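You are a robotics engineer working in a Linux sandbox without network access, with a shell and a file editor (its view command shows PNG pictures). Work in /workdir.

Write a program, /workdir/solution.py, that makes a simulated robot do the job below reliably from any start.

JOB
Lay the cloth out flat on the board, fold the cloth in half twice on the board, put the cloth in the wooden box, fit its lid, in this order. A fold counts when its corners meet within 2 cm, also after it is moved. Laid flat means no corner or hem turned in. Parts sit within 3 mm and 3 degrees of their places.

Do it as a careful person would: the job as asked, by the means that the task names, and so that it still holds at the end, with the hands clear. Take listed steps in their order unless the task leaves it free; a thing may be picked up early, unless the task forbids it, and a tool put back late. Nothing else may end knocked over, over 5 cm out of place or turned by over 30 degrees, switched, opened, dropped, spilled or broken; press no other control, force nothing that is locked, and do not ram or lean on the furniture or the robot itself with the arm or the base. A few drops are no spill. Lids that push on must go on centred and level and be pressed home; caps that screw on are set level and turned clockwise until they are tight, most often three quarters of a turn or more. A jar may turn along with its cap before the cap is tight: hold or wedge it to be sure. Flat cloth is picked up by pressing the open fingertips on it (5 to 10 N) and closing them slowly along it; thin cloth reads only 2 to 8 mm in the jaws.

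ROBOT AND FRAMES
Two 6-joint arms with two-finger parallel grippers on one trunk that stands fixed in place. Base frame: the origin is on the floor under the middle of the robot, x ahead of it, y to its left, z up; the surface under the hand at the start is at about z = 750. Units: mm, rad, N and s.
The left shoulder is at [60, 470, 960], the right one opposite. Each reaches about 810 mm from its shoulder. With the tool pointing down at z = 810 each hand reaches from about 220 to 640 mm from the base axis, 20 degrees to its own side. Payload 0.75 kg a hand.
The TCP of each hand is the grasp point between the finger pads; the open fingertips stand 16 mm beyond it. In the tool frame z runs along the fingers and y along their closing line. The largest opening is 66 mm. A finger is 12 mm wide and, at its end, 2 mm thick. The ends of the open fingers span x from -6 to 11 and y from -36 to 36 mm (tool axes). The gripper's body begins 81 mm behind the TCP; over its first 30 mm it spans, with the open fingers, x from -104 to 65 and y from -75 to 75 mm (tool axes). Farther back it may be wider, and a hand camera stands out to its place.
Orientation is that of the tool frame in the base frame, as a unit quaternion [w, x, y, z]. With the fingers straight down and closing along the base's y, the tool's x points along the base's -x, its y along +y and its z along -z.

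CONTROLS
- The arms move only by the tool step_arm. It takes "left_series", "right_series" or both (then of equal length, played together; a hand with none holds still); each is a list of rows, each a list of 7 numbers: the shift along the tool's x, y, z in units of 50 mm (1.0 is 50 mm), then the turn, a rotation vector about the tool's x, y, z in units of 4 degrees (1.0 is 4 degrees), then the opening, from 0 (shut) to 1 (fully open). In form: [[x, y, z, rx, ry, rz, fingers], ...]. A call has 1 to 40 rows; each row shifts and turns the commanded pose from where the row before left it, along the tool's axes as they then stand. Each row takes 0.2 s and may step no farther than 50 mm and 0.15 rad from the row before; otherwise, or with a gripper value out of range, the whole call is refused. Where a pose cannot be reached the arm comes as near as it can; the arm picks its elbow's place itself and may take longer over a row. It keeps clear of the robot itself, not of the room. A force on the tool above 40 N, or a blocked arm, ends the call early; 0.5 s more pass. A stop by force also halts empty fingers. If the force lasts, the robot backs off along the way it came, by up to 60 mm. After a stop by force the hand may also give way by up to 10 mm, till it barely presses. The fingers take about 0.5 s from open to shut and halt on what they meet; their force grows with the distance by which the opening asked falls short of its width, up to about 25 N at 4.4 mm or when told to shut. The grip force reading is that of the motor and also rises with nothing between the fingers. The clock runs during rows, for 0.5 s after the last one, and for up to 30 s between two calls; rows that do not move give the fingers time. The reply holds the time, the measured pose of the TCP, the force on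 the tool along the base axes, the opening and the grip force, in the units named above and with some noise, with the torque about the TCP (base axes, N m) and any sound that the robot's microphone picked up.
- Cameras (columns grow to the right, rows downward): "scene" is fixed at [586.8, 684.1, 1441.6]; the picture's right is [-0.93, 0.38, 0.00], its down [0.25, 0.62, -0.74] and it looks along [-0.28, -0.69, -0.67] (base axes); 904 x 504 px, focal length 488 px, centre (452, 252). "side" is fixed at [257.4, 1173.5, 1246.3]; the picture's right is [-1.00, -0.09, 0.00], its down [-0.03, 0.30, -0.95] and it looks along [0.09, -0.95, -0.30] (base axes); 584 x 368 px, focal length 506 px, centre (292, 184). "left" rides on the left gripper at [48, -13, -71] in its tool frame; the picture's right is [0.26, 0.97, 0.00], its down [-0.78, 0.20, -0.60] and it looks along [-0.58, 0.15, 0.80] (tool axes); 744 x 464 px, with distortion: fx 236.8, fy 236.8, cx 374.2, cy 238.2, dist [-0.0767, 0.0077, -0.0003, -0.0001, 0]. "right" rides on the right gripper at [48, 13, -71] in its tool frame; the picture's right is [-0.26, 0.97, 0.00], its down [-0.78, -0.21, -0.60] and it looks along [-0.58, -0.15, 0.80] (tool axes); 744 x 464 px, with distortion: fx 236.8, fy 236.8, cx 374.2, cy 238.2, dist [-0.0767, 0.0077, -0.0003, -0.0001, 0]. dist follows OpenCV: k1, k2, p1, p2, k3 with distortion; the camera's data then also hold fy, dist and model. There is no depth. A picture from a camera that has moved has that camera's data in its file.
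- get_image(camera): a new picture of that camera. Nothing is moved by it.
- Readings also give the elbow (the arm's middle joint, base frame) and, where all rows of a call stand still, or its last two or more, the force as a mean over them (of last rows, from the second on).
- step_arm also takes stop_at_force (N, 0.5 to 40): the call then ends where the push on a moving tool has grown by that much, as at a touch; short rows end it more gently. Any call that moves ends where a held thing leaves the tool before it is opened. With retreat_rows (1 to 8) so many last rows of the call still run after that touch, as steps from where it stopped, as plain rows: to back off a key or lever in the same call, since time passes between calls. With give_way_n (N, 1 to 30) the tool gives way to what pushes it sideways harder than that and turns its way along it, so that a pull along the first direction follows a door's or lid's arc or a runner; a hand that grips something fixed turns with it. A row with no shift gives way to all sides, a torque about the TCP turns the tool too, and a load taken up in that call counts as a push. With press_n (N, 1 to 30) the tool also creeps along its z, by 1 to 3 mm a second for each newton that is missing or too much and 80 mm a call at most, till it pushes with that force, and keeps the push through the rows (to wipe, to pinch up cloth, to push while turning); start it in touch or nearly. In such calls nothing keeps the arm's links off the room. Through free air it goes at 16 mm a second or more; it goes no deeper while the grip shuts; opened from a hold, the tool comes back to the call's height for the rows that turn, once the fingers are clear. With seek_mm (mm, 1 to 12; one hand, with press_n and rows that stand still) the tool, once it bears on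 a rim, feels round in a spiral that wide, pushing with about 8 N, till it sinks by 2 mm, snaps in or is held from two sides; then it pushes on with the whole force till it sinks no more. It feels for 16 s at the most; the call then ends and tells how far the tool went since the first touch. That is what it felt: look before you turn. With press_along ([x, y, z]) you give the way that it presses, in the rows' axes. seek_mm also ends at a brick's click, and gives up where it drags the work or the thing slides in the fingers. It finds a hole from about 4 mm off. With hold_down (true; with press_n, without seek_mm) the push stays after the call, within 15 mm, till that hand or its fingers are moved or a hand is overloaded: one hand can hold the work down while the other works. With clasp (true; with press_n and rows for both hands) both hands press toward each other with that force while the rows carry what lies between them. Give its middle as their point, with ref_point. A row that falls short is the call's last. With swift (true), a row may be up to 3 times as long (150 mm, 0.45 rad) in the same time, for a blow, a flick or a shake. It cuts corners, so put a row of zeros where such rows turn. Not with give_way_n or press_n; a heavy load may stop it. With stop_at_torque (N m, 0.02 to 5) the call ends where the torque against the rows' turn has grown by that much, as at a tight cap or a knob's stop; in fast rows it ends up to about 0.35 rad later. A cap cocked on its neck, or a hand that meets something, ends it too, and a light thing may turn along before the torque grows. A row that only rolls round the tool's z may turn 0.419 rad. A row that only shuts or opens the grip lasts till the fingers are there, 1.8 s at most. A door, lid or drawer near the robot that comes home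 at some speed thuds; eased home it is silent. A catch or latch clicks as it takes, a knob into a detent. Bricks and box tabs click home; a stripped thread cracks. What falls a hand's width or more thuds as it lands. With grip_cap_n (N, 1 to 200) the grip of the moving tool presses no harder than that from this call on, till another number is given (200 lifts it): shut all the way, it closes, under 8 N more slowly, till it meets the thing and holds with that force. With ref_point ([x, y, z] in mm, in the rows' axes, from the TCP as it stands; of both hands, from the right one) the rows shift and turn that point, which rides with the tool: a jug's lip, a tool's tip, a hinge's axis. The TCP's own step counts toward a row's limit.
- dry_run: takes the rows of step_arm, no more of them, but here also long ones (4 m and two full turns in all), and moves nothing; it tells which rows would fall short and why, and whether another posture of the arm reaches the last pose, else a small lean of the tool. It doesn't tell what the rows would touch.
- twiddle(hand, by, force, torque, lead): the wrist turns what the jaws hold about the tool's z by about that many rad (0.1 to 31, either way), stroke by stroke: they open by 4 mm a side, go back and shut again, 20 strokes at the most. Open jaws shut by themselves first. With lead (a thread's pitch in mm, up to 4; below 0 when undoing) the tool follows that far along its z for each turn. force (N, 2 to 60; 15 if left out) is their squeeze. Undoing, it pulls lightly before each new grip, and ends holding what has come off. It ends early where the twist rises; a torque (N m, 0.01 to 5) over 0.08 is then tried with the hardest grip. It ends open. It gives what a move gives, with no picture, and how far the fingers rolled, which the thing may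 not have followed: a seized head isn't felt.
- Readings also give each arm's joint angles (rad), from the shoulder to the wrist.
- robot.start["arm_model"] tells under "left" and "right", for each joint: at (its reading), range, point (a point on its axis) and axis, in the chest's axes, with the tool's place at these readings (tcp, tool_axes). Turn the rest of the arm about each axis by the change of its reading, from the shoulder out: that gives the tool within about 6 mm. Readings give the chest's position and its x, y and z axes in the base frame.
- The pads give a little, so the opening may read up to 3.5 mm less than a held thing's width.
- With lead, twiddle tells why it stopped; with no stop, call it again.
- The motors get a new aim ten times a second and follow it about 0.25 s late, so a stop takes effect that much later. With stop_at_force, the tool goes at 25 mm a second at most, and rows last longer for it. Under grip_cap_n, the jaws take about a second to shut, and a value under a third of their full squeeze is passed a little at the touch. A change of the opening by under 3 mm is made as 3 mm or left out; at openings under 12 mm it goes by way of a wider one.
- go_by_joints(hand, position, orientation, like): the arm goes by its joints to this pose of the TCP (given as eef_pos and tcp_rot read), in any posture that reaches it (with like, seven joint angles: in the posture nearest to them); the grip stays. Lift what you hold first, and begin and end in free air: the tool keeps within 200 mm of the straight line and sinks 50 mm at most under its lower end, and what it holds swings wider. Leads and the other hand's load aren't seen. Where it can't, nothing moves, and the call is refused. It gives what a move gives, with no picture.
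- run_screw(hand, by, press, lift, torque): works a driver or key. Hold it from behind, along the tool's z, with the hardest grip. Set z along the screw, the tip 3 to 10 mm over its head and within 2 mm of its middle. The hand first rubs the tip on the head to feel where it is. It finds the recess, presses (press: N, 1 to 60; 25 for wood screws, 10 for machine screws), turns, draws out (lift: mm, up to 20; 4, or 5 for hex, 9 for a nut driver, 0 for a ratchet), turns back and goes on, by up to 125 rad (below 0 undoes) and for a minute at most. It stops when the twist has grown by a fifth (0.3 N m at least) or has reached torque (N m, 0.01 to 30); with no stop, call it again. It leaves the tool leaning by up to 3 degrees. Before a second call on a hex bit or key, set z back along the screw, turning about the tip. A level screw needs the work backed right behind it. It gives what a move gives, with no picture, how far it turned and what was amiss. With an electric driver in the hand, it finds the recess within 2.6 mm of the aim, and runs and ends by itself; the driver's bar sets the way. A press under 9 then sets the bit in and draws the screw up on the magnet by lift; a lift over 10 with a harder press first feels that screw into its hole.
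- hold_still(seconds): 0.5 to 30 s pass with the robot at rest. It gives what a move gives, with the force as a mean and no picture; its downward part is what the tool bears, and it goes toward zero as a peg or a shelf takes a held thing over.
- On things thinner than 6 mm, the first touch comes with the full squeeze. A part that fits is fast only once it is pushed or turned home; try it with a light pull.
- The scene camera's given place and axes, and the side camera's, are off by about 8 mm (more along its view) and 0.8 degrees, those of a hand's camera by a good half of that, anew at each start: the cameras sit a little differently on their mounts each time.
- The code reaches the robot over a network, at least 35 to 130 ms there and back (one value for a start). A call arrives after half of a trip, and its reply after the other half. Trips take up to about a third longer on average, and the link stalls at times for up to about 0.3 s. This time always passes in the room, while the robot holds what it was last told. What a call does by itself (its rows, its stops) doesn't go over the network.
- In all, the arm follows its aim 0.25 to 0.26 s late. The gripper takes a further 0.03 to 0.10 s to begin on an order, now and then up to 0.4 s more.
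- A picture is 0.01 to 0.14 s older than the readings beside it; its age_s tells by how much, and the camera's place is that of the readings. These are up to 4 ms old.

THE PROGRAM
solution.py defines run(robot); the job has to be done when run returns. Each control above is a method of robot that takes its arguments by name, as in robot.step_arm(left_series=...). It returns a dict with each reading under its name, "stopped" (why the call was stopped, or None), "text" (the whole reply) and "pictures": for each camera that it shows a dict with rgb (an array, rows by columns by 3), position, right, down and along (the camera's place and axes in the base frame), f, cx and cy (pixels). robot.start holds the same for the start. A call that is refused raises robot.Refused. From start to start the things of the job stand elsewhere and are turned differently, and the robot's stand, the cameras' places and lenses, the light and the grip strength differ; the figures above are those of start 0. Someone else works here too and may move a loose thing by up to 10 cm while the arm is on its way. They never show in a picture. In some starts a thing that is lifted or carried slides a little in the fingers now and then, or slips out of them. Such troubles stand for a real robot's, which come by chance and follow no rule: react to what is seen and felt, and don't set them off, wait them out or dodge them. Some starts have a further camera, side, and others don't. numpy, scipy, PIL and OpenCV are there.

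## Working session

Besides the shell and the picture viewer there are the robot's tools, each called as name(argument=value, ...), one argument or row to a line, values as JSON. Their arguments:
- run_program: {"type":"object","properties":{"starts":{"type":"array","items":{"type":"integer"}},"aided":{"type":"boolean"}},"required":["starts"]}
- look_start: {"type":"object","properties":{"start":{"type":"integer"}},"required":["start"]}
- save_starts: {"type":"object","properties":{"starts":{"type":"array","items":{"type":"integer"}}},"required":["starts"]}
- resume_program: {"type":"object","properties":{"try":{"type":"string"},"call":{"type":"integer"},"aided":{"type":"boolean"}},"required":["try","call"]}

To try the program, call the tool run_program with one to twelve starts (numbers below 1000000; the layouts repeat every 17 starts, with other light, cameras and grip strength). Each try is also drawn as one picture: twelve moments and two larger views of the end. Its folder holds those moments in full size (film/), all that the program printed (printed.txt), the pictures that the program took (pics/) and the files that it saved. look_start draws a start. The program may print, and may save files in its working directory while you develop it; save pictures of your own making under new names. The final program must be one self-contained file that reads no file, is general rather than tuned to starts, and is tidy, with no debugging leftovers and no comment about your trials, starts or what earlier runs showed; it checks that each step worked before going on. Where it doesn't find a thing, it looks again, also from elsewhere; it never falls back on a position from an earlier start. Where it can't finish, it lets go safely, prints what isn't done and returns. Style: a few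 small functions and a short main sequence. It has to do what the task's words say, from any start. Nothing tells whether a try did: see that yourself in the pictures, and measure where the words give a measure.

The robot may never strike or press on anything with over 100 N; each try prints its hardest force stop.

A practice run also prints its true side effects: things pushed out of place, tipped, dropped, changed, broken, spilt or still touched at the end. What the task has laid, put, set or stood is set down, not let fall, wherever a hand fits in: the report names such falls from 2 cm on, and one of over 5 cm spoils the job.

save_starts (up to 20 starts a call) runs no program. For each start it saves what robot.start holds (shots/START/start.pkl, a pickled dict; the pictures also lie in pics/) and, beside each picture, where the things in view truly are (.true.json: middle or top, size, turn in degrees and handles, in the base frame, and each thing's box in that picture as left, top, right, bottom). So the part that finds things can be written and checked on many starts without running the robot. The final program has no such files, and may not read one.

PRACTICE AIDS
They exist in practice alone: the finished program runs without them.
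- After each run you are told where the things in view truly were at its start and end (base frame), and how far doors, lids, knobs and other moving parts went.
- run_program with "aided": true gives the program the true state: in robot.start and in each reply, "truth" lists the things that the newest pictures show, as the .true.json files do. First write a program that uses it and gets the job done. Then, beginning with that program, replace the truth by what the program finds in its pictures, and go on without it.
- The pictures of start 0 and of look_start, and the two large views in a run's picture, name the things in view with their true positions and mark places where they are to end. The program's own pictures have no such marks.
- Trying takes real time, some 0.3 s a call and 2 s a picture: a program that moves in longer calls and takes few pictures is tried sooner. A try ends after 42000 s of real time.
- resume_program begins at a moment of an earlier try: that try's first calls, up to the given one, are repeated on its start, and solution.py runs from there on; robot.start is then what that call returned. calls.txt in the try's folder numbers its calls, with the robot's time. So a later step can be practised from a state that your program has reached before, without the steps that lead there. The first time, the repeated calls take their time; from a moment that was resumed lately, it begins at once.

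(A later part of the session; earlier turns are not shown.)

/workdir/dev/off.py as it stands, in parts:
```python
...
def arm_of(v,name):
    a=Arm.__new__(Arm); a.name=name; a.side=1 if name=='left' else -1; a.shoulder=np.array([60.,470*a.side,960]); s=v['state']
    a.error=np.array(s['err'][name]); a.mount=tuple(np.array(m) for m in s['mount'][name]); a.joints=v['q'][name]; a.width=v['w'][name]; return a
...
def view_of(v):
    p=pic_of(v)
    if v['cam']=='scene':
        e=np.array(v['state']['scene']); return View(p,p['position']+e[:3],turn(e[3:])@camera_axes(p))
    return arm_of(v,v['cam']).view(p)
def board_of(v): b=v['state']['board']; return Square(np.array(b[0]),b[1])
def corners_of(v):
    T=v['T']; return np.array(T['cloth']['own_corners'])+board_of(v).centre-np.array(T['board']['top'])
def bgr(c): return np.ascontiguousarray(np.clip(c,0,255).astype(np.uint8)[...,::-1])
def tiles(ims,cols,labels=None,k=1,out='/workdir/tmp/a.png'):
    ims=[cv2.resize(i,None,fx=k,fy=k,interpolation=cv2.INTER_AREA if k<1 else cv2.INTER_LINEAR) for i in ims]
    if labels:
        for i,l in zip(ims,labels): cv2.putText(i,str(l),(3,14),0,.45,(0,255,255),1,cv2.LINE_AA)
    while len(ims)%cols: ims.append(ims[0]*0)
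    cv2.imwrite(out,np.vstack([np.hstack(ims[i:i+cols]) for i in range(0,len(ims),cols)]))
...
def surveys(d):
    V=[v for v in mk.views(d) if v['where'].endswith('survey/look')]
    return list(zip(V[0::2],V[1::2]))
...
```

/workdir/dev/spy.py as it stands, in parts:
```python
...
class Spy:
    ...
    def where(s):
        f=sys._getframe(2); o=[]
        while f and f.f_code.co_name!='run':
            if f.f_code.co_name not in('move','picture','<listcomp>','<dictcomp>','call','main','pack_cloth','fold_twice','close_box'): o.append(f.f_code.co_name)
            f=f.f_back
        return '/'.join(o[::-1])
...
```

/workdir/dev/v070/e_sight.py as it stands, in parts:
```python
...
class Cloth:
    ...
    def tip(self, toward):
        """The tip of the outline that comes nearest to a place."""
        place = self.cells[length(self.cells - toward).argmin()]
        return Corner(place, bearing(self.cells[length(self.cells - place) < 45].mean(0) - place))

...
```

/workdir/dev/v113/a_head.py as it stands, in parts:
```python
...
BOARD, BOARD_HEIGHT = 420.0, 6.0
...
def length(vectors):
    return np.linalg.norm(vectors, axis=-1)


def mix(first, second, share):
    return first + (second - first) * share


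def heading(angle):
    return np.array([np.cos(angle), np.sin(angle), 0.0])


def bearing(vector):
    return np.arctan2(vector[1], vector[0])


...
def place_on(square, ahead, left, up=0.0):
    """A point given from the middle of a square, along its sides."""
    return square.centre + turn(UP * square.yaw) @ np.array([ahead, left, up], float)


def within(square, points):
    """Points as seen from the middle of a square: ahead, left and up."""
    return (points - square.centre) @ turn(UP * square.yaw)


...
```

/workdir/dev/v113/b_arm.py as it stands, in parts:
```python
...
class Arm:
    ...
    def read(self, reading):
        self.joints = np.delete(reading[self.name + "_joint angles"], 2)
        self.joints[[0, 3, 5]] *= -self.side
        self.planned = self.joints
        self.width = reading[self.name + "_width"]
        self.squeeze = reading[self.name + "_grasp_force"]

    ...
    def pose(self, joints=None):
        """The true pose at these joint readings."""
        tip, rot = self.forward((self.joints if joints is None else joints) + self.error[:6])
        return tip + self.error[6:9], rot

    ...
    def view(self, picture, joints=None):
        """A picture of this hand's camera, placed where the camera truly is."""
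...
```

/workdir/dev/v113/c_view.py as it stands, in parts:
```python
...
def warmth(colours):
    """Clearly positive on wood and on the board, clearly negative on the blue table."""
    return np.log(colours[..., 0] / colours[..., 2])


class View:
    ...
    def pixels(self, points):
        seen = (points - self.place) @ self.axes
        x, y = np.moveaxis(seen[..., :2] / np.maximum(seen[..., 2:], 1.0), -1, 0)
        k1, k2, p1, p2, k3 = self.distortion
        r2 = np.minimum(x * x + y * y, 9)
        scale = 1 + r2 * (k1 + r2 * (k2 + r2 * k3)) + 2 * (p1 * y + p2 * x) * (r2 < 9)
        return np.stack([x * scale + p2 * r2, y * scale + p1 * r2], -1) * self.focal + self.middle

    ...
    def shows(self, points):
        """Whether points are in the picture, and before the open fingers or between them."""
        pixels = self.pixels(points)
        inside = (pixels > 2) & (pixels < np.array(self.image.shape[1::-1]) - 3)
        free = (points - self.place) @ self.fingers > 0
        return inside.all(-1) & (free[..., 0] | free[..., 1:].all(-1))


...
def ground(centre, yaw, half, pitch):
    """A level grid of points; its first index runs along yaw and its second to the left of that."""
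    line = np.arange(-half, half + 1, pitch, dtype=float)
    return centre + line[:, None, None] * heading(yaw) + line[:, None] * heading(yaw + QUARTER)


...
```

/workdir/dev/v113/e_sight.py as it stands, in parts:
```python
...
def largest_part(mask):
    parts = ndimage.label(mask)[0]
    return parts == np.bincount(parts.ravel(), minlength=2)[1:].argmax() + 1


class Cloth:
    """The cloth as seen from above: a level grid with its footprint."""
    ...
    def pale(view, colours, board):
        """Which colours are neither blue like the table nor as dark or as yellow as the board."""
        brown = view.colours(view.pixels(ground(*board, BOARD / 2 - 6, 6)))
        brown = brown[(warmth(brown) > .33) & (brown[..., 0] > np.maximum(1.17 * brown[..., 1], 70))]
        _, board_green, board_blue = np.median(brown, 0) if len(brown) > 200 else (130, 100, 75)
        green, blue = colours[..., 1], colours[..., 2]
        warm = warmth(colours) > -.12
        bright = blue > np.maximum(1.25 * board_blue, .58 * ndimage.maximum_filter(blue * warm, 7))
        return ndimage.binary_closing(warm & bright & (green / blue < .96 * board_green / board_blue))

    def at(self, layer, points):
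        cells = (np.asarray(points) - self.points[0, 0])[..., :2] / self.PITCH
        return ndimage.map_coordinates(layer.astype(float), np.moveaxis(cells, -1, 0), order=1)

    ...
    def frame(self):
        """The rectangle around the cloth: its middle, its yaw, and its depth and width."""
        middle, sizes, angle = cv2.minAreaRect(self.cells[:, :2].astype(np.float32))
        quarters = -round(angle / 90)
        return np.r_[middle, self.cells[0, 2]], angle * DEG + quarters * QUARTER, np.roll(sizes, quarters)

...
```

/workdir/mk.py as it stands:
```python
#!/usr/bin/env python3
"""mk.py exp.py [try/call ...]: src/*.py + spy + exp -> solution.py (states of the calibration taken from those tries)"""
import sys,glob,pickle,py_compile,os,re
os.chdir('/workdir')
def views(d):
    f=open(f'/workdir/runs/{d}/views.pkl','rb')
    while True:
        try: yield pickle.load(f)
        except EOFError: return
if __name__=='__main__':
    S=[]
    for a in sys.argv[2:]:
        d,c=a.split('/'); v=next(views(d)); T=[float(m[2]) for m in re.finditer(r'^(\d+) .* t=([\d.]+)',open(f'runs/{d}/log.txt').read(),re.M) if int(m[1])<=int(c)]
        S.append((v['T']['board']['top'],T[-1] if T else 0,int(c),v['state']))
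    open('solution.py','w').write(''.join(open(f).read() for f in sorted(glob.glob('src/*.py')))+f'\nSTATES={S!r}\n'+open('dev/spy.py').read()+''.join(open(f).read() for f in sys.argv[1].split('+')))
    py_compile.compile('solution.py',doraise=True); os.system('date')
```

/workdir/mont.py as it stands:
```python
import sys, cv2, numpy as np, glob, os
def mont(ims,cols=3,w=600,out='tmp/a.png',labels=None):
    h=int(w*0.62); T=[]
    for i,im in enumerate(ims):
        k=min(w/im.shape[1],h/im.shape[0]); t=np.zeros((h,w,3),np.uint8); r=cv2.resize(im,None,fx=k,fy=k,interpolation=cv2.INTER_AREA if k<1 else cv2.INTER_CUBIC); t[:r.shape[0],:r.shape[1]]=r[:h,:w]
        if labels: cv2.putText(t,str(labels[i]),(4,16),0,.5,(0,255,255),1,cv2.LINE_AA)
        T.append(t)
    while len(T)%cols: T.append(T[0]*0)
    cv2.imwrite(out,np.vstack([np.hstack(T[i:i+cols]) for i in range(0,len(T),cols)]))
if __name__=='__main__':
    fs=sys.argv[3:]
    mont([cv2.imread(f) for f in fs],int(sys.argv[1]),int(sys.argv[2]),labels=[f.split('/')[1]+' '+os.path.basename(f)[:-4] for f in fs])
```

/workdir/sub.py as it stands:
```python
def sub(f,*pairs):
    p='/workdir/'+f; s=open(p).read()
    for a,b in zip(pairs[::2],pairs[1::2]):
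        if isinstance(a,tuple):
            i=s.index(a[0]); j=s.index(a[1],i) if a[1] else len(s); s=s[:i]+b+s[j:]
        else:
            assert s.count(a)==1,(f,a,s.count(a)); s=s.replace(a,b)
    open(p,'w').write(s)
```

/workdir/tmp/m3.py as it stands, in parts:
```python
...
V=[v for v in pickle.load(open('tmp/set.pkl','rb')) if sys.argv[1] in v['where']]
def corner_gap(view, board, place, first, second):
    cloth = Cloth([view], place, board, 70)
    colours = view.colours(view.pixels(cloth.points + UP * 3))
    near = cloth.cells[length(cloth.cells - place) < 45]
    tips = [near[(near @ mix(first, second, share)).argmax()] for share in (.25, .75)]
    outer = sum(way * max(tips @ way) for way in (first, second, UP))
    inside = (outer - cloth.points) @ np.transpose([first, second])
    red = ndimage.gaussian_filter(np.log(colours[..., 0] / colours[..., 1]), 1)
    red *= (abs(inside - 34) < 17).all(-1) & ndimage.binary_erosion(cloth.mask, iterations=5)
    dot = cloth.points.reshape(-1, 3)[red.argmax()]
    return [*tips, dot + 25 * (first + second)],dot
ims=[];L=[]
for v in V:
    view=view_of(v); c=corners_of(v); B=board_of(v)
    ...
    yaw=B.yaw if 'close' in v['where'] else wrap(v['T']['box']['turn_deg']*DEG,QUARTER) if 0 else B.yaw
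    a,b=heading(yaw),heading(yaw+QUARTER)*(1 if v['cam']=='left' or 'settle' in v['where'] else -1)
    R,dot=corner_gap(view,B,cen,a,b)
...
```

View /workdir/tmp/b.png

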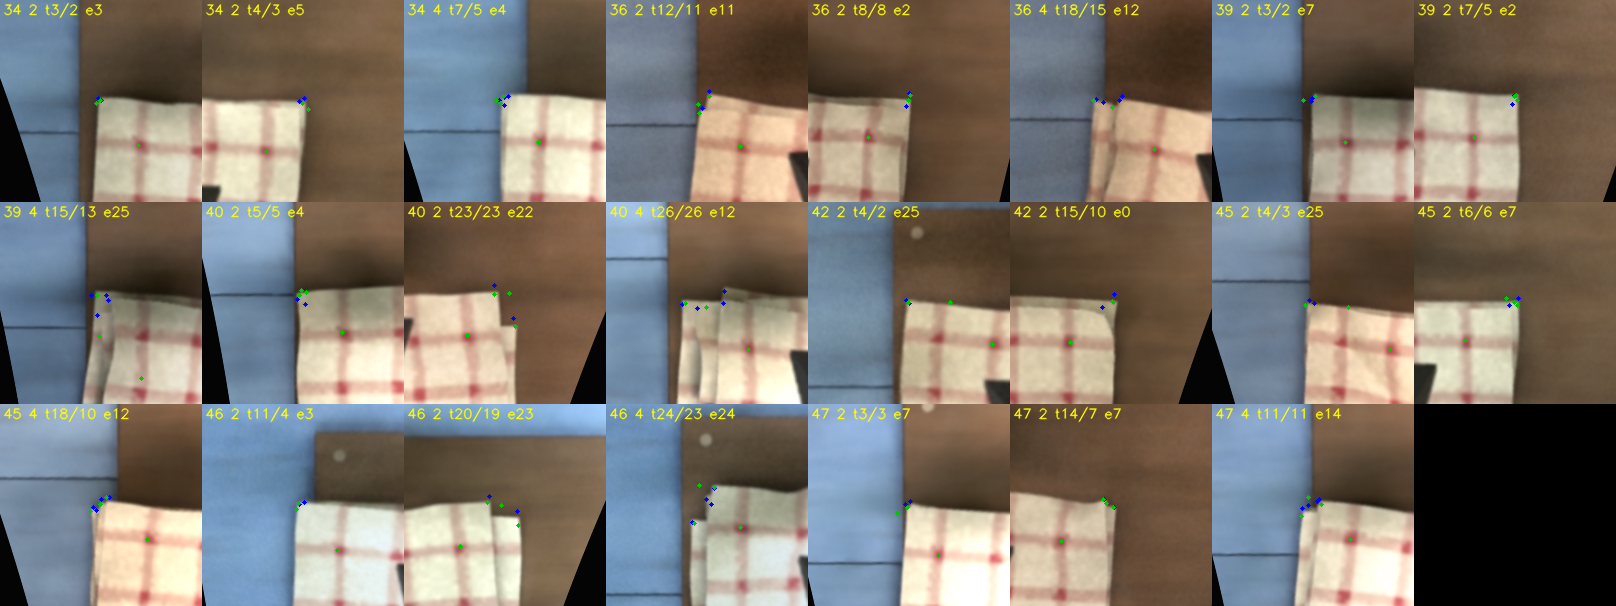

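View /workdir/tmp/a.png

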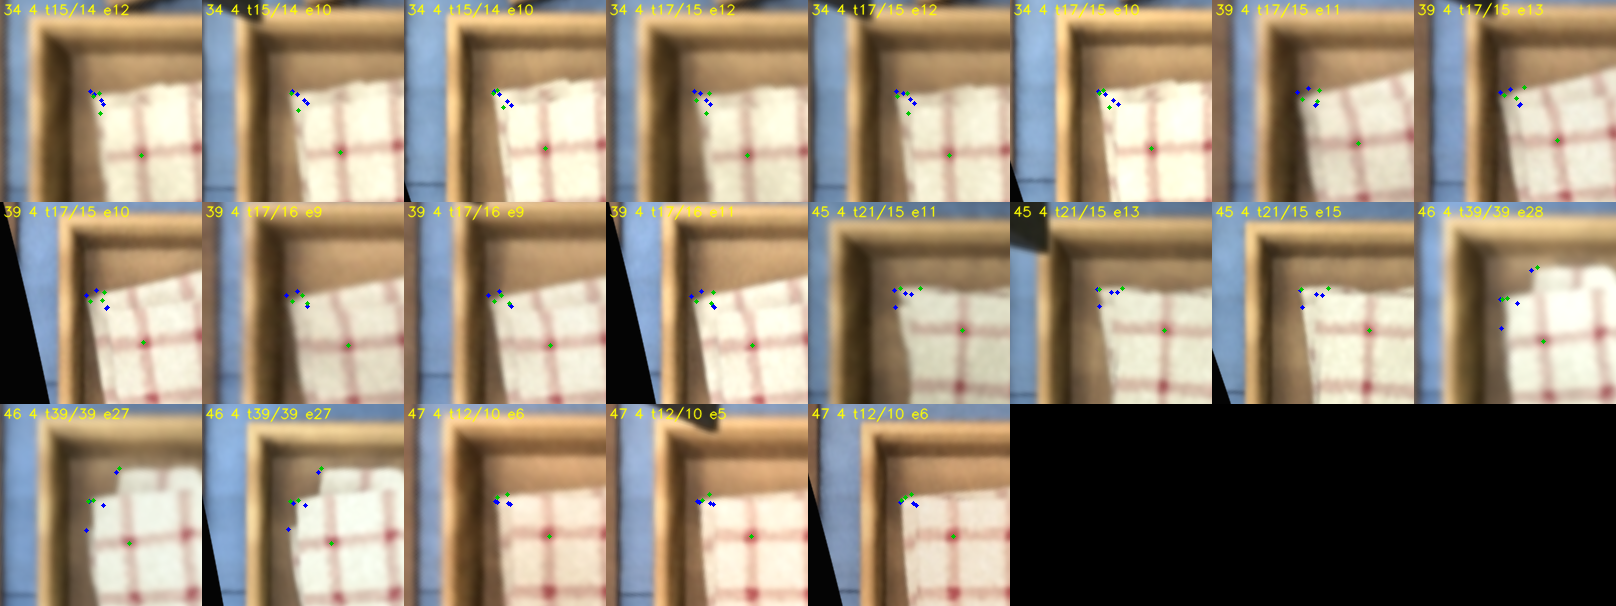

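```bash
cd /workdir && python - <<'E'
from sub import sub
sub('tmp/m3.py',('def corner_gap','ims=[]'),'''def corner_gap(view, board, place, first, second):
    cloth = Cloth([view], place, board, 110)
    colours = view.colours(view.pixels(cloth.points))
    red = ndimage.gaussian_filter(np.log(colours[..., 0] / colours[..., 1]), 1)
    red = np.where(ndimage.binary_erosion(cloth.mask, iterations=5), red, 0)
    dots = cloth.points[(red == ndimage.maximum_filter(red, 23)) & (red > mix(np.median(red[red > 0]), red.max(), .5))]
    dot = dots[(dots @ (first + second)).argmax()]
    inner = dots[length(dots - dot + 33 * (first + second)).argmin()]
    near = cloth.cells[length(cloth.cells - dot - 23 * (first + second)) < 45]
    tips = [near[(near @ mix(first, second, share)).argmax()] for share in (.22, .78)]
    diagonal = bearing(dot - inner) if length(inner - dot + 33 * (first + second)) < 14 else bearing(first + second)
    return [*tips, dot + heading(diagonal) * 31],dot
''')
sub('tmp/m3.py',"    a,b=heading","    if 'settle' in v['where']: yaw=Cloth([view],cen,B,260).frame()[1]\n    a,b=heading")
E
python tmp/m3.py close_ups; cp tmp/a.png tmp/b.png; python tmp/m3.py settle; python -c "
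import cv2,numpy as np
cv2.imwrite('tmp/a.png',np.vstack([cv2.imread('tmp/b.png'),cv2.imread('tmp/a.png')]))"; grep -h ' check \|in box' runs/116_start*/printed.txt | sed 's/.*real=[0-9]* //; s/\[\[.*//'
```

```text
23
21
check 157.5 315.0 [ 2. -1. -1. -8.] 0.49 OFF [3, 4] 
check 315.0 157.5 [-1.  3. -1. -5.] 0.49 OFF [3, 5] 
check 157.5 157.5 [ 5. -1.  4. -3.] 0.25 OFF [5, 5, 5, 7, 7, 7] 
in box 0.24 98.0 [160. 159. 157. 146.] OFF [3, 4, 8, 11, 12, 15] 
in box 0.25 92.0 [162. 159. 156. 157.] OFF [4, 4, 8, 12, 12, 17] 
check 157.5 315.0 [ 1. -3.  2. -2.] 0.5 OFF [8, 12] 
check 315.0 157.5 [ 2.  1.  0. -5.] 0.5 OFF [5, 12] 
check 157.5 157.5 [10.  2.  5.  1.] 0.26 OFF [6, 8, 10, 13, 14, 18] 
check 157.5 315.0 [ 2. -1. -2. -9.] 0.49 OFF [3, 7] 
check 315.0 157.5 [-7. -1.  0. -1.] 0.49 OFF [3, 8] 
check 157.5 157.5 [-1.  0.  2. -1.] 0.25 OFF [9, 10, 11, 11, 12, 15] 
in box 0.26 102.0 [166. 160. 157. 164.] OFF [2, 7, 15, 15, 16, 17] 
in box 0.26 94.0 [167. 161. 157. 165.] OFF [3, 7, 15, 15, 17, 17] 
check 157.5 315.0 [ 2. -7.  2.  3.] 0.5 OFF [5, 23] 
check 315.0 157.5 [ 7.  1. -3. -8.] 0.49 OFF [6, 24] 
check 157.5 157.5 [ 9. -4. -1.  1.] 0.25 OFF [9, 17, 18, 20, 26, 26] 
check 157.5 315.0 [ 1. -4.  3. -4.] 0.49 OFF [4, 15] 
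check 315.0 157.5 [-2. -2. -3. -9.] 0.49 OFF [3, 15] 
check 157.5 315.0 [-1. -5. -3. -4.] 0.49 OFF [4, 6] 
check 315.0 157.5 [-2.  4. -2. -2.] 0.49 OFF [2, 5] 
check 157.5 157.5 [ 1.  3.  1. -0.] 0.25 OFF [4, 7, 9, 11, 15, 18] 
in box 0.25 88.0 [164. 156. 158. 152.] OFF [4, 11, 13, 16, 17, 21] 
check 157.5 315.0 [ 1.  0.  6. -1.] 0.5 OFF [11, 20] 
check 315.0 157.5 [-5.  9. -1.  2.] 0.5 OFF [9, 17] 
check 157.5 157.5 [-2. -6. -1.  4.] 0.24 OFF [4, 9, 12, 15, 16, 24] 
in box 0.27 95.0 [164. 173. 161. 161.] OFF [12, 17, 18, 21, 29, 39] 
check 157.5 315.0 [ 3. -2.  1. -3.] 0.5 OFF [3, 14] 
check 315.0 157.5 [-3.  2. -2. -5.] 0.49 OFF [4, 11] 
check 157.5 157.5 [4. 1. 2. 0.] 0.25 OFF [1, 6, 6, 8, 10, 11] 
in box 0.25 90.0 [161. 156. 156. 157.] OFF [3, 4, 8, 9, 10, 12] 
```

View /workdir/tmp/a.png

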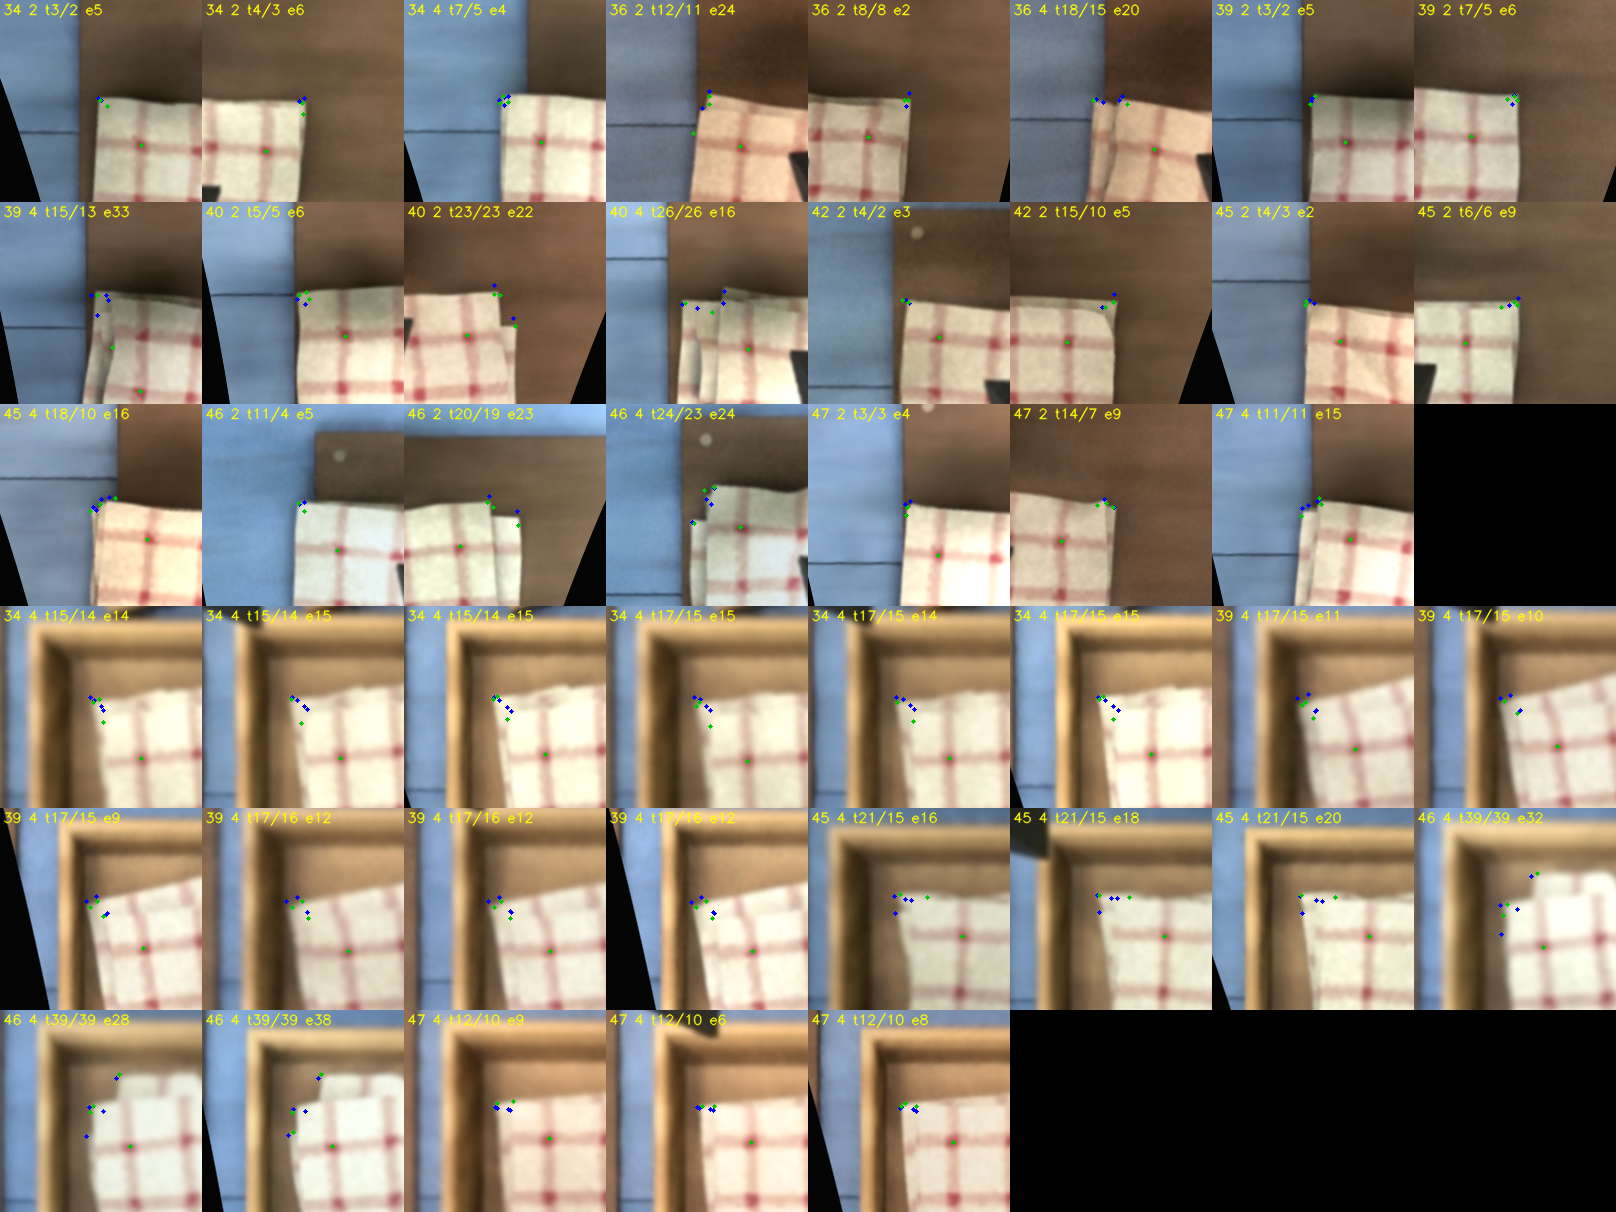

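```bash
cd /workdir && cat > tmp/m4.py <<'E'
exec(open('/workdir/dev/off.py').read())
V=[v for v in pickle.load(open('tmp/set.pkl','rb')) if 'overhang' in v['where']]
def pale2(view, colours, board):
    brown = view.colours(view.pixels(ground(*board, BOARD / 2 - 6, 6)))
    brown = brown[(warmth(brown) > .33) & (brown[..., 0] > np.maximum(1.17 * brown[..., 1], 70))]
    board_red, board_green, board_blue = np.median(brown, 0) if len(brown) > 200 else (130, 100, 75)
    red, green, blue = np.moveaxis(colours, -1, 0)
    warm = warmth(colours) > -.12
    bright = blue > np.maximum(1.25 * board_blue, .58 * ndimage.maximum_filter(blue * warm, 7))
    shaded = (blue > .8 * board_blue) & (red / green < .9 * board_red / board_green) & (warmth(colours) > np.log(board_red / board_blue) - .47)
    return ndimage.binary_closing(warm & bright & (green / blue < .96 * board_green / board_blue)), shaded
if __name__=='__main__':
  ims=[];L=[];E=[]
  for v in V:
    view=view_of(v); c=corners_of(v); board=board_of(v); end=1 if 'pick_up' in v['where'] else -1
    w=within(board,c)-Y*BOARD/2; tip=within(board,arm_of(v,'left').pose()[0]); ahead=tip[0]+50*end
    w=w[(abs(w[:,0]-ahead)<60)&(w[:,1]>-70)]
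    if not len(w): continue
    points=ground(place_on(board,ahead,BOARD/2),board.yaw,60,1.5)
    colours, cells = view.colours(view.pixels(points)), within(board, points) - Y * BOARD / 2
    jutting = (cells[..., 1] > 3) & (warmth(colours) > 0) & (colours[..., 0] > 80) & view.shows(points)
    a,b=pale2(view,colours,board); R=[]
    for m in (jutting|a, ndimage.binary_closing(jutting|a,np.ones((1,7))), ndimage.binary_closing(jutting|a|b,np.ones((1,7)))):
        m=largest_part(ndimage.binary_opening(m,np.ones((4,4)))); k=cells[m]
        ah=k[(k@(Y+X*end)).argmax(),0]; R.append((ah-(w[:,0]*end).max()*end,k[abs(k[:,0]-ah+end*20)<6,1].max(initial=-60)-w[:,1].max()))
    E.append(R)
    if abs(np.array(R)).max()>11:
        im=bgr(colours); im[m&~ndimage.binary_erosion(m)]=(0,255,0); im=cv2.resize(im,None,fx=2,fy=2)
        for p in w: cv2.circle(im,(int((p[1]+60)/.75),int((p[0]-ahead+60)/.75)),2,(255,0,0),-1)
        ims.append(np.ascontiguousarray(im[::-1,::-1])); L.append(v['d'][2:3]+'/'+v['d'][9:]+' '+' '.join(str(round(r[1])) for r in R)+f' z{w[:,2].max():.0f}')
  E=np.array(E); print(len(E),len(ims)); print(E.mean(0),E.std(0)); tiles(ims,10,L)
E
python tmp/m4.py
```

```text
206 41
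[[-1.7  0.3]
 [-1.6  1.4]
 [-1.7  1.8]] [[6.4 6.7]
 [6.5 5.7]
 [6.5 5.4]]
```

View /workdir/tmp/a.png

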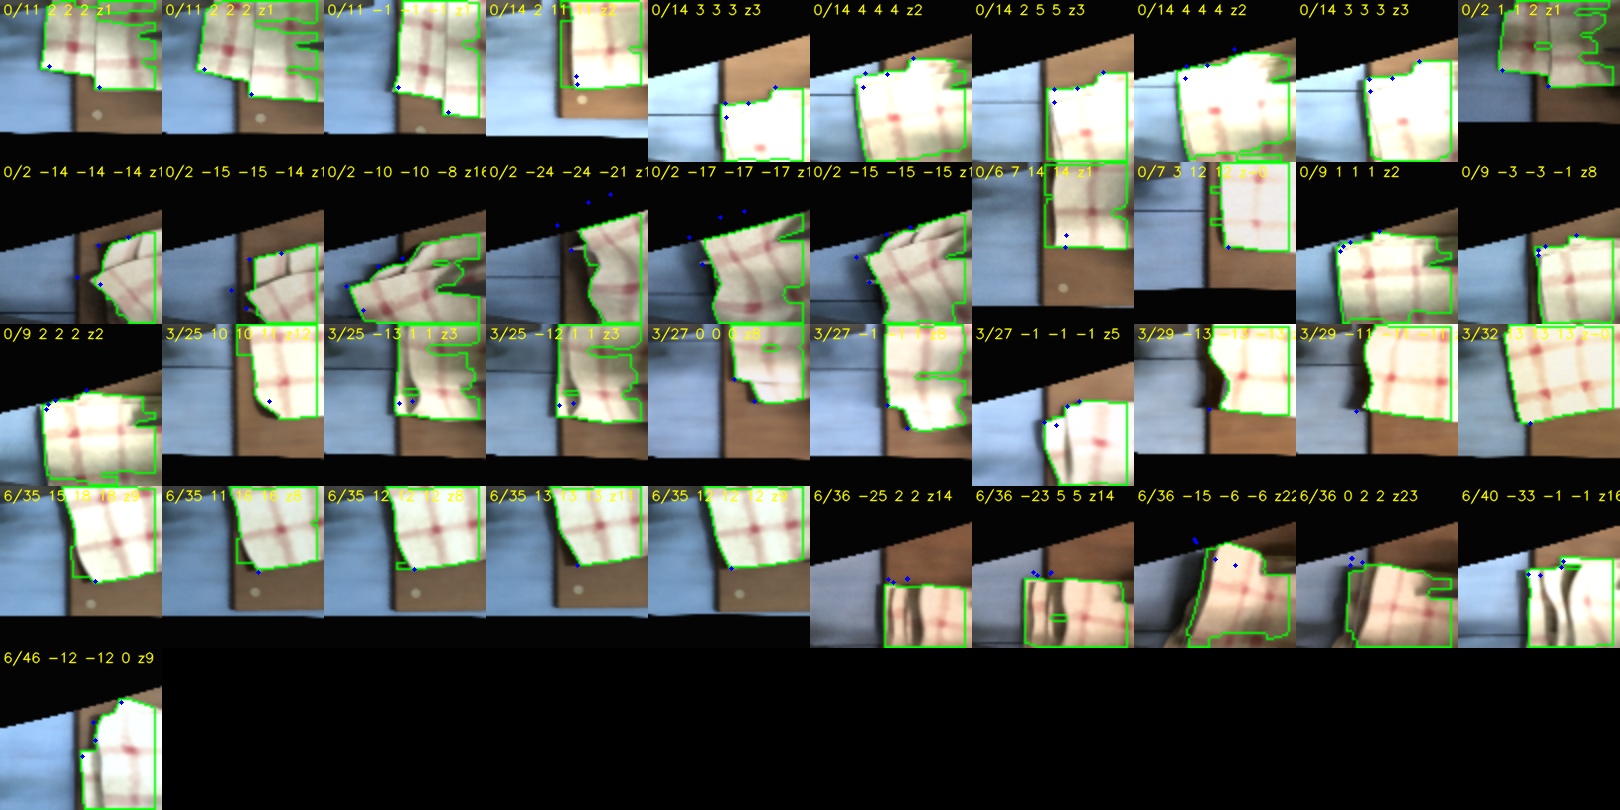

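```bash
cd /workdir && mkdir -p dev/v116 && cp src/*.py dev/v116/ && python - <<'E'
from sub import sub
sub('src/e_sight.py',('        _, board_green, board_blue','    def at('),'''        brown = np.median(brown, 0) if len(brown) > 200 else (130, 100, 75)
        red, green, blue = np.moveaxis(colours / brown, -1, 0)
        warm = warmth(colours) > -.12
        lit = (blue > 1.25) & (green < .96 * blue)
        shaded = (blue > .8) & (green < 1.02 * blue) & (red < .9 * green) & (red > .63 * blue)
        return ndimage.binary_closing(warm & (lit | shaded) & (blue > .58 * ndimage.maximum_filter(blue * warm, 7)))

''')
sub('tmp/m4.py',"a,b=pale2(view,colours,board); R=[]","a,b=pale2(view,colours,board); R=[]; p=Cloth.pale(view,colours,board)","ndimage.binary_closing(jutting|a,np.ones((1,7))), ndimage.binary_closing(jutting|a|b,np.ones((1,7))))","ndimage.binary_closing(ndimage.binary_opening(jutting|p,np.ones((1,2))),np.ones((1,8))), ndimage.binary_closing(jutting|p&(warmth(colours)>0.03),np.ones((1,8))))")
E
python tmp/m4.py; cp tmp/a.png tmp/b.png; python tmp/m3.py close_ups;  python -c "
import cv2,numpy as np
a,b=cv2.imread('tmp/b.png'),cv2.imread('tmp/a.png')
cv2.imwrite('tmp/a.png',np.vstack([a[:,:1600],b[:,:1600]]))"
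cat > tmp/m5.py <<'E'
exec(open('/workdir/dev/off.py').read())
G={'P':{}}; exec(''.join(open(f).read() for f in sorted(glob.glob('/workdir/dev/v116/*.py'))),G)
D=[]
for d in sorted(glob.glob('runs/116_start*')):
    for Pp in surveys(d[5:])[::3]:
        vs=[view_of(v) for v in Pp]; a=[K(vs,np.array(Pp[0]['T']['cloth']['centre']),board_of(Pp[0])) for K in (G['Cloth'],Cloth)]
        D.append(a[1].share-a[0].share)
        if abs(D[-1])>.008: print(d,Pp[0]['n'],round(a[0].share,3),round(a[1].share,3))
print(len(D),np.mean(D),np.std(D))
E
python tmp/m5.py
```

```text
206 65
[[-1.7  0.3]
 [-1.7  1.2]
 [-1.  -1.5]] [[ 6.4  6.7]
 [ 6.5  5.6]
 [13.  12.5]]
23
runs/116_start34 20 0.197 0.205
runs/116_start36 20 0.176 0.211
runs/116_start42 20 0.207 0.217
runs/116_start44 20 0.203 0.215
104 0.0009992829040448086 0.003901950824375859
```

View /workdir/tmp/a.png

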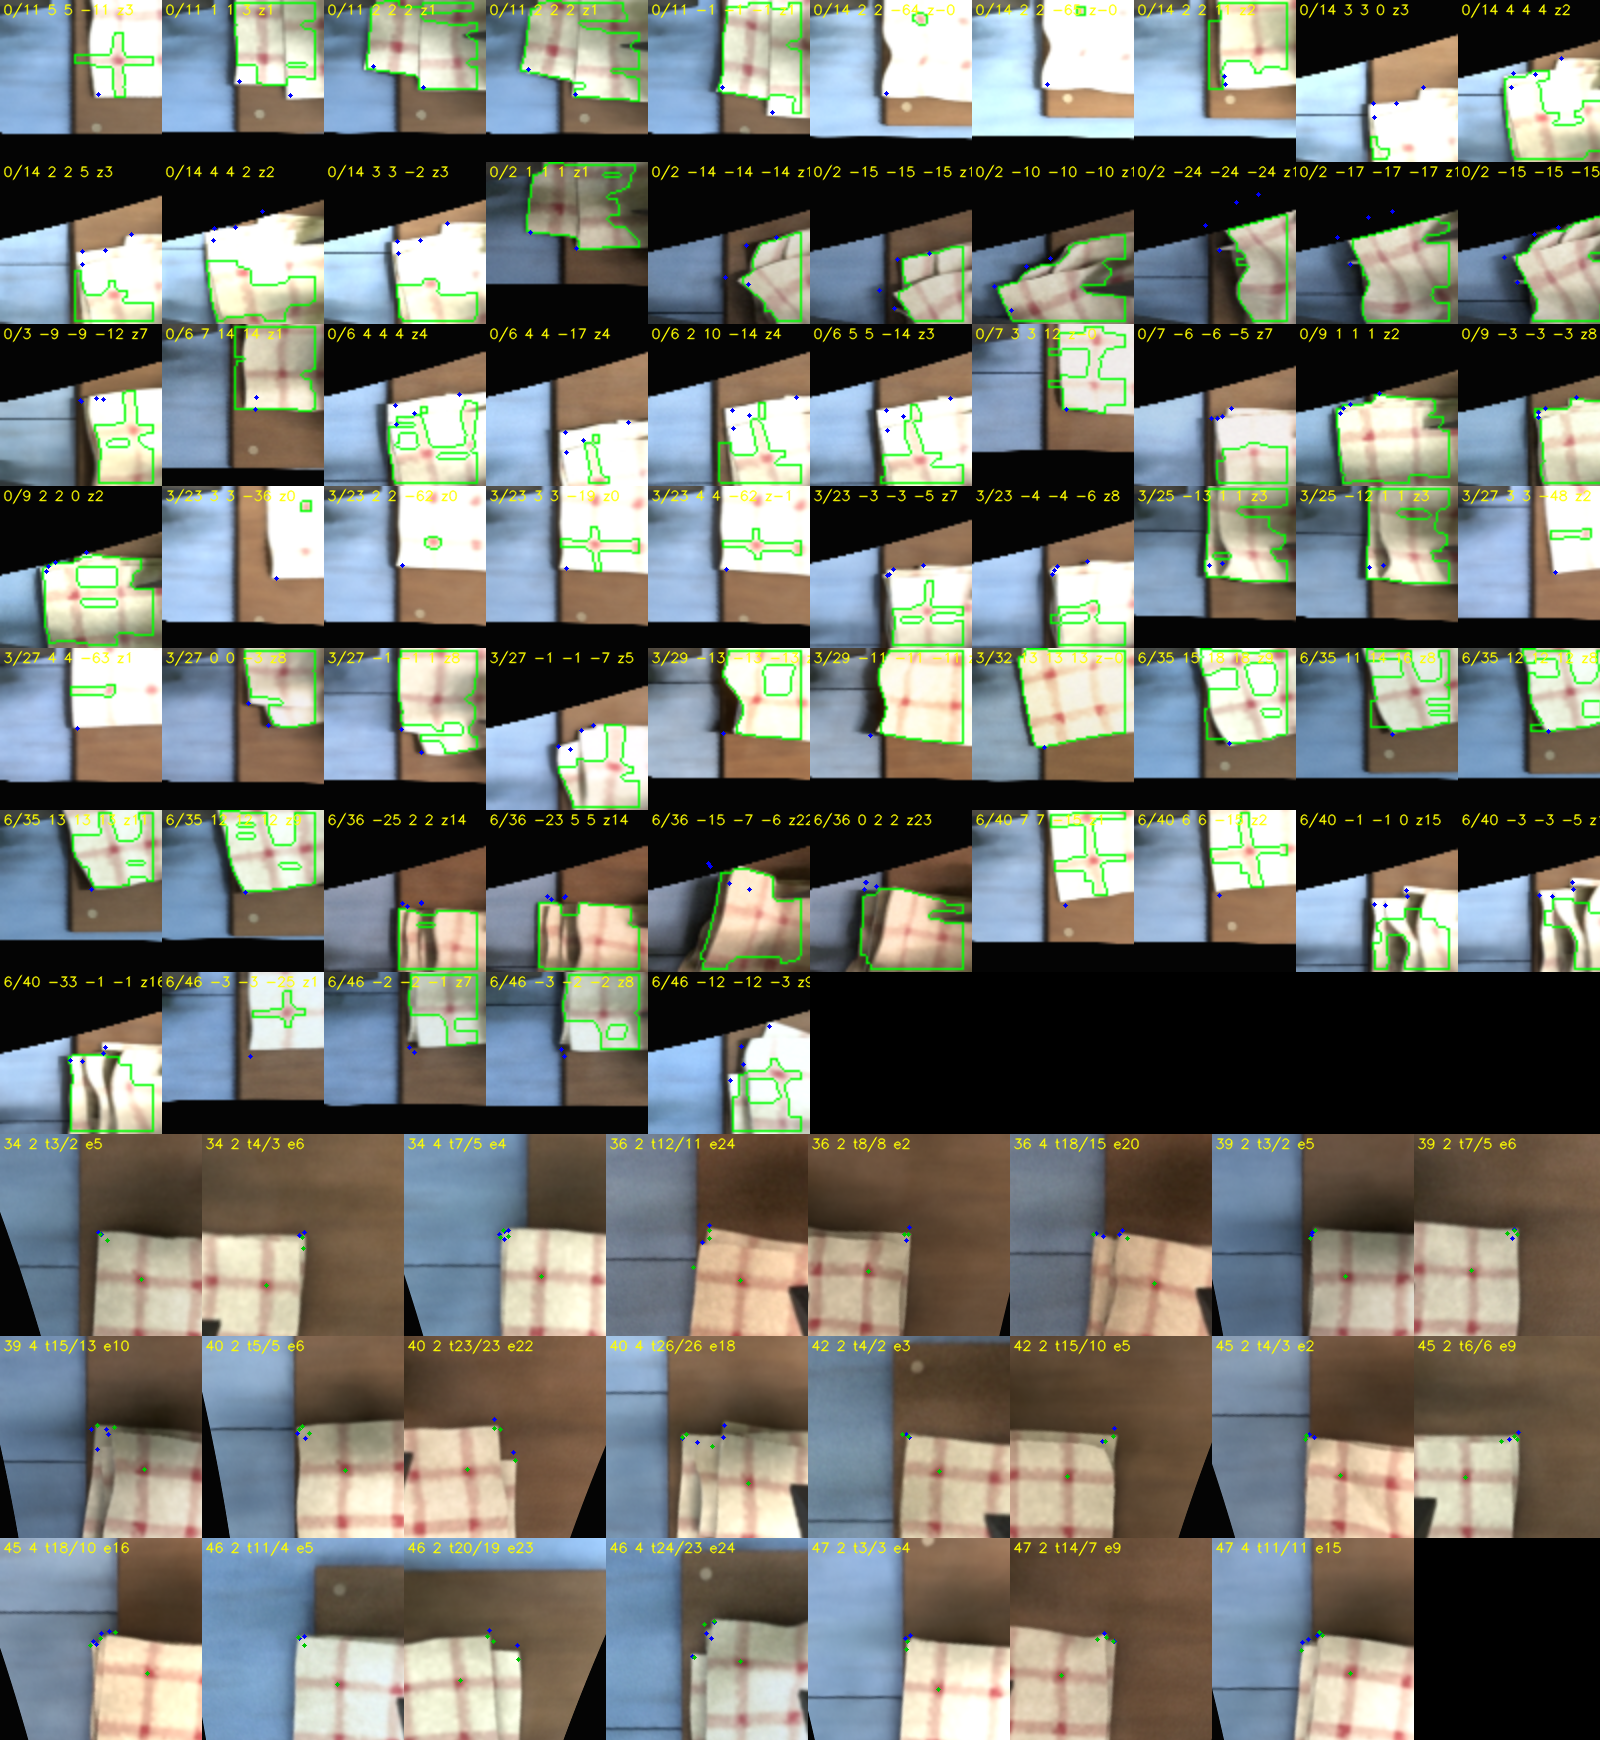

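```bash
cd /workdir && cat > tmp/m6.py <<'E'
exec(open('/workdir/dev/off.py').read()); import re
for d in sorted(glob.glob(f'runs/{sys.argv[1]}_start*')):
    out=[]; low=None
    for l in open(d+'/printed.txt'):
        m=re.search(r'(\[\[[-\d, \[\]]+\]\]) open=',l)
        if not m: continue
        c=np.array(eval(m[1][m[1].rfind('[['):]),float)
        if ' lower ' in l: low=c; out.append('err'+re.search(r'lower (\[.*?\])',l)[1])
        if ' check ' in l and low is not None:
            k=low[:,2].argsort()[:2]; out.append('moved'+str((c-low)[k,:2].astype(int).tolist())+' |'); low=None
    if out: print(d[5:],*out)
E
python tmp/m6.py '11[36]'
```

```text
113_start18 err[ 3. -1.] err[2. 2.] moved[[0, 1], [3, -1]] | err[8. 4.] moved[[3, 0], [13, -1]] |
113_start19 err[-3.  3.] err[11. -0.] moved[[0, 1], [5, -3]] | err[1. 2.] moved[[5, 2], [7, 6]] |
113_start23 err[-3.  1.] err[ 3. -6.] moved[[1, 0], [1, 0]] | err[1. 4.] moved[[1, 3], [2, 1]] |
113_start25 err[-12.   3.] err[  1. -11.] moved[[2, -4], [1, 1]] | err[-6.  2.]
113_start27 err[1. 8.] err[-6. -5.] moved[[4, -1], [0, 5]] | err[17.  1.] moved[[2, 0], [3, 2]] |
113_start29 err[2. 7.] err[-3. -5.] moved[[0, 1], [1, 0]] | err[6. 3.] moved[[0, 4], [0, 4]] |
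113_start31 err[-9.  5.] err[-2.  3.] moved[[3, -2], [-1, 1]] | err[-4.  6.] moved[[2, -1], [3, -1]] |
113_start32 err[-0.  2.] err[-18.  -8.] moved[[0, 0], [1, 0]] | err[3. 5.] moved[[2, 0], [3, 0]] |
116_start34 err[-2. 12.] err[-7.  2.] moved[[1, 0], [5, 4]] | err[-4.  3.] moved[[3, 1], [3, 3]] |
116_start36 err[-9.  7.] err[-4. -0.] moved[[7, -2], [1, -1]] | err[-8.  2.] moved[[5, 0], [5, 1]] |
116_start39 err[1. 1.] err[-1. -0.] moved[[1, -1], [0, 0]] | err[ 4. -0.] moved[[3, -2], [4, -1]] |
116_start40 err[ 3. -1.] err[-6. -4.] moved[[0, 0], [5, 0]] | err[10.  1.] moved[[0, -1], [2, 1]] |
116_start42 err[-12.   6.] err[0. 4.] moved[[4, -1], [0, 2]] | err[-6.  5.]
116_start45 err[-5.  6.] err[-7. -2.] moved[[1, 1], [0, -1]] | err[-3.  3.] moved[[4, -1], [5, 1]] |
116_start46 err[4. 2.] err[-4.  0.] moved[[0, 0], [0, 0]] | err[ 3. 12.] moved[[2, -1], [3, 0]] |
116_start47 err[-4.  3.] err[1. 2.] moved[[0, 0], [3, 1]] | err[1. 2.] moved[[1, 1], [3, 0]] |
```

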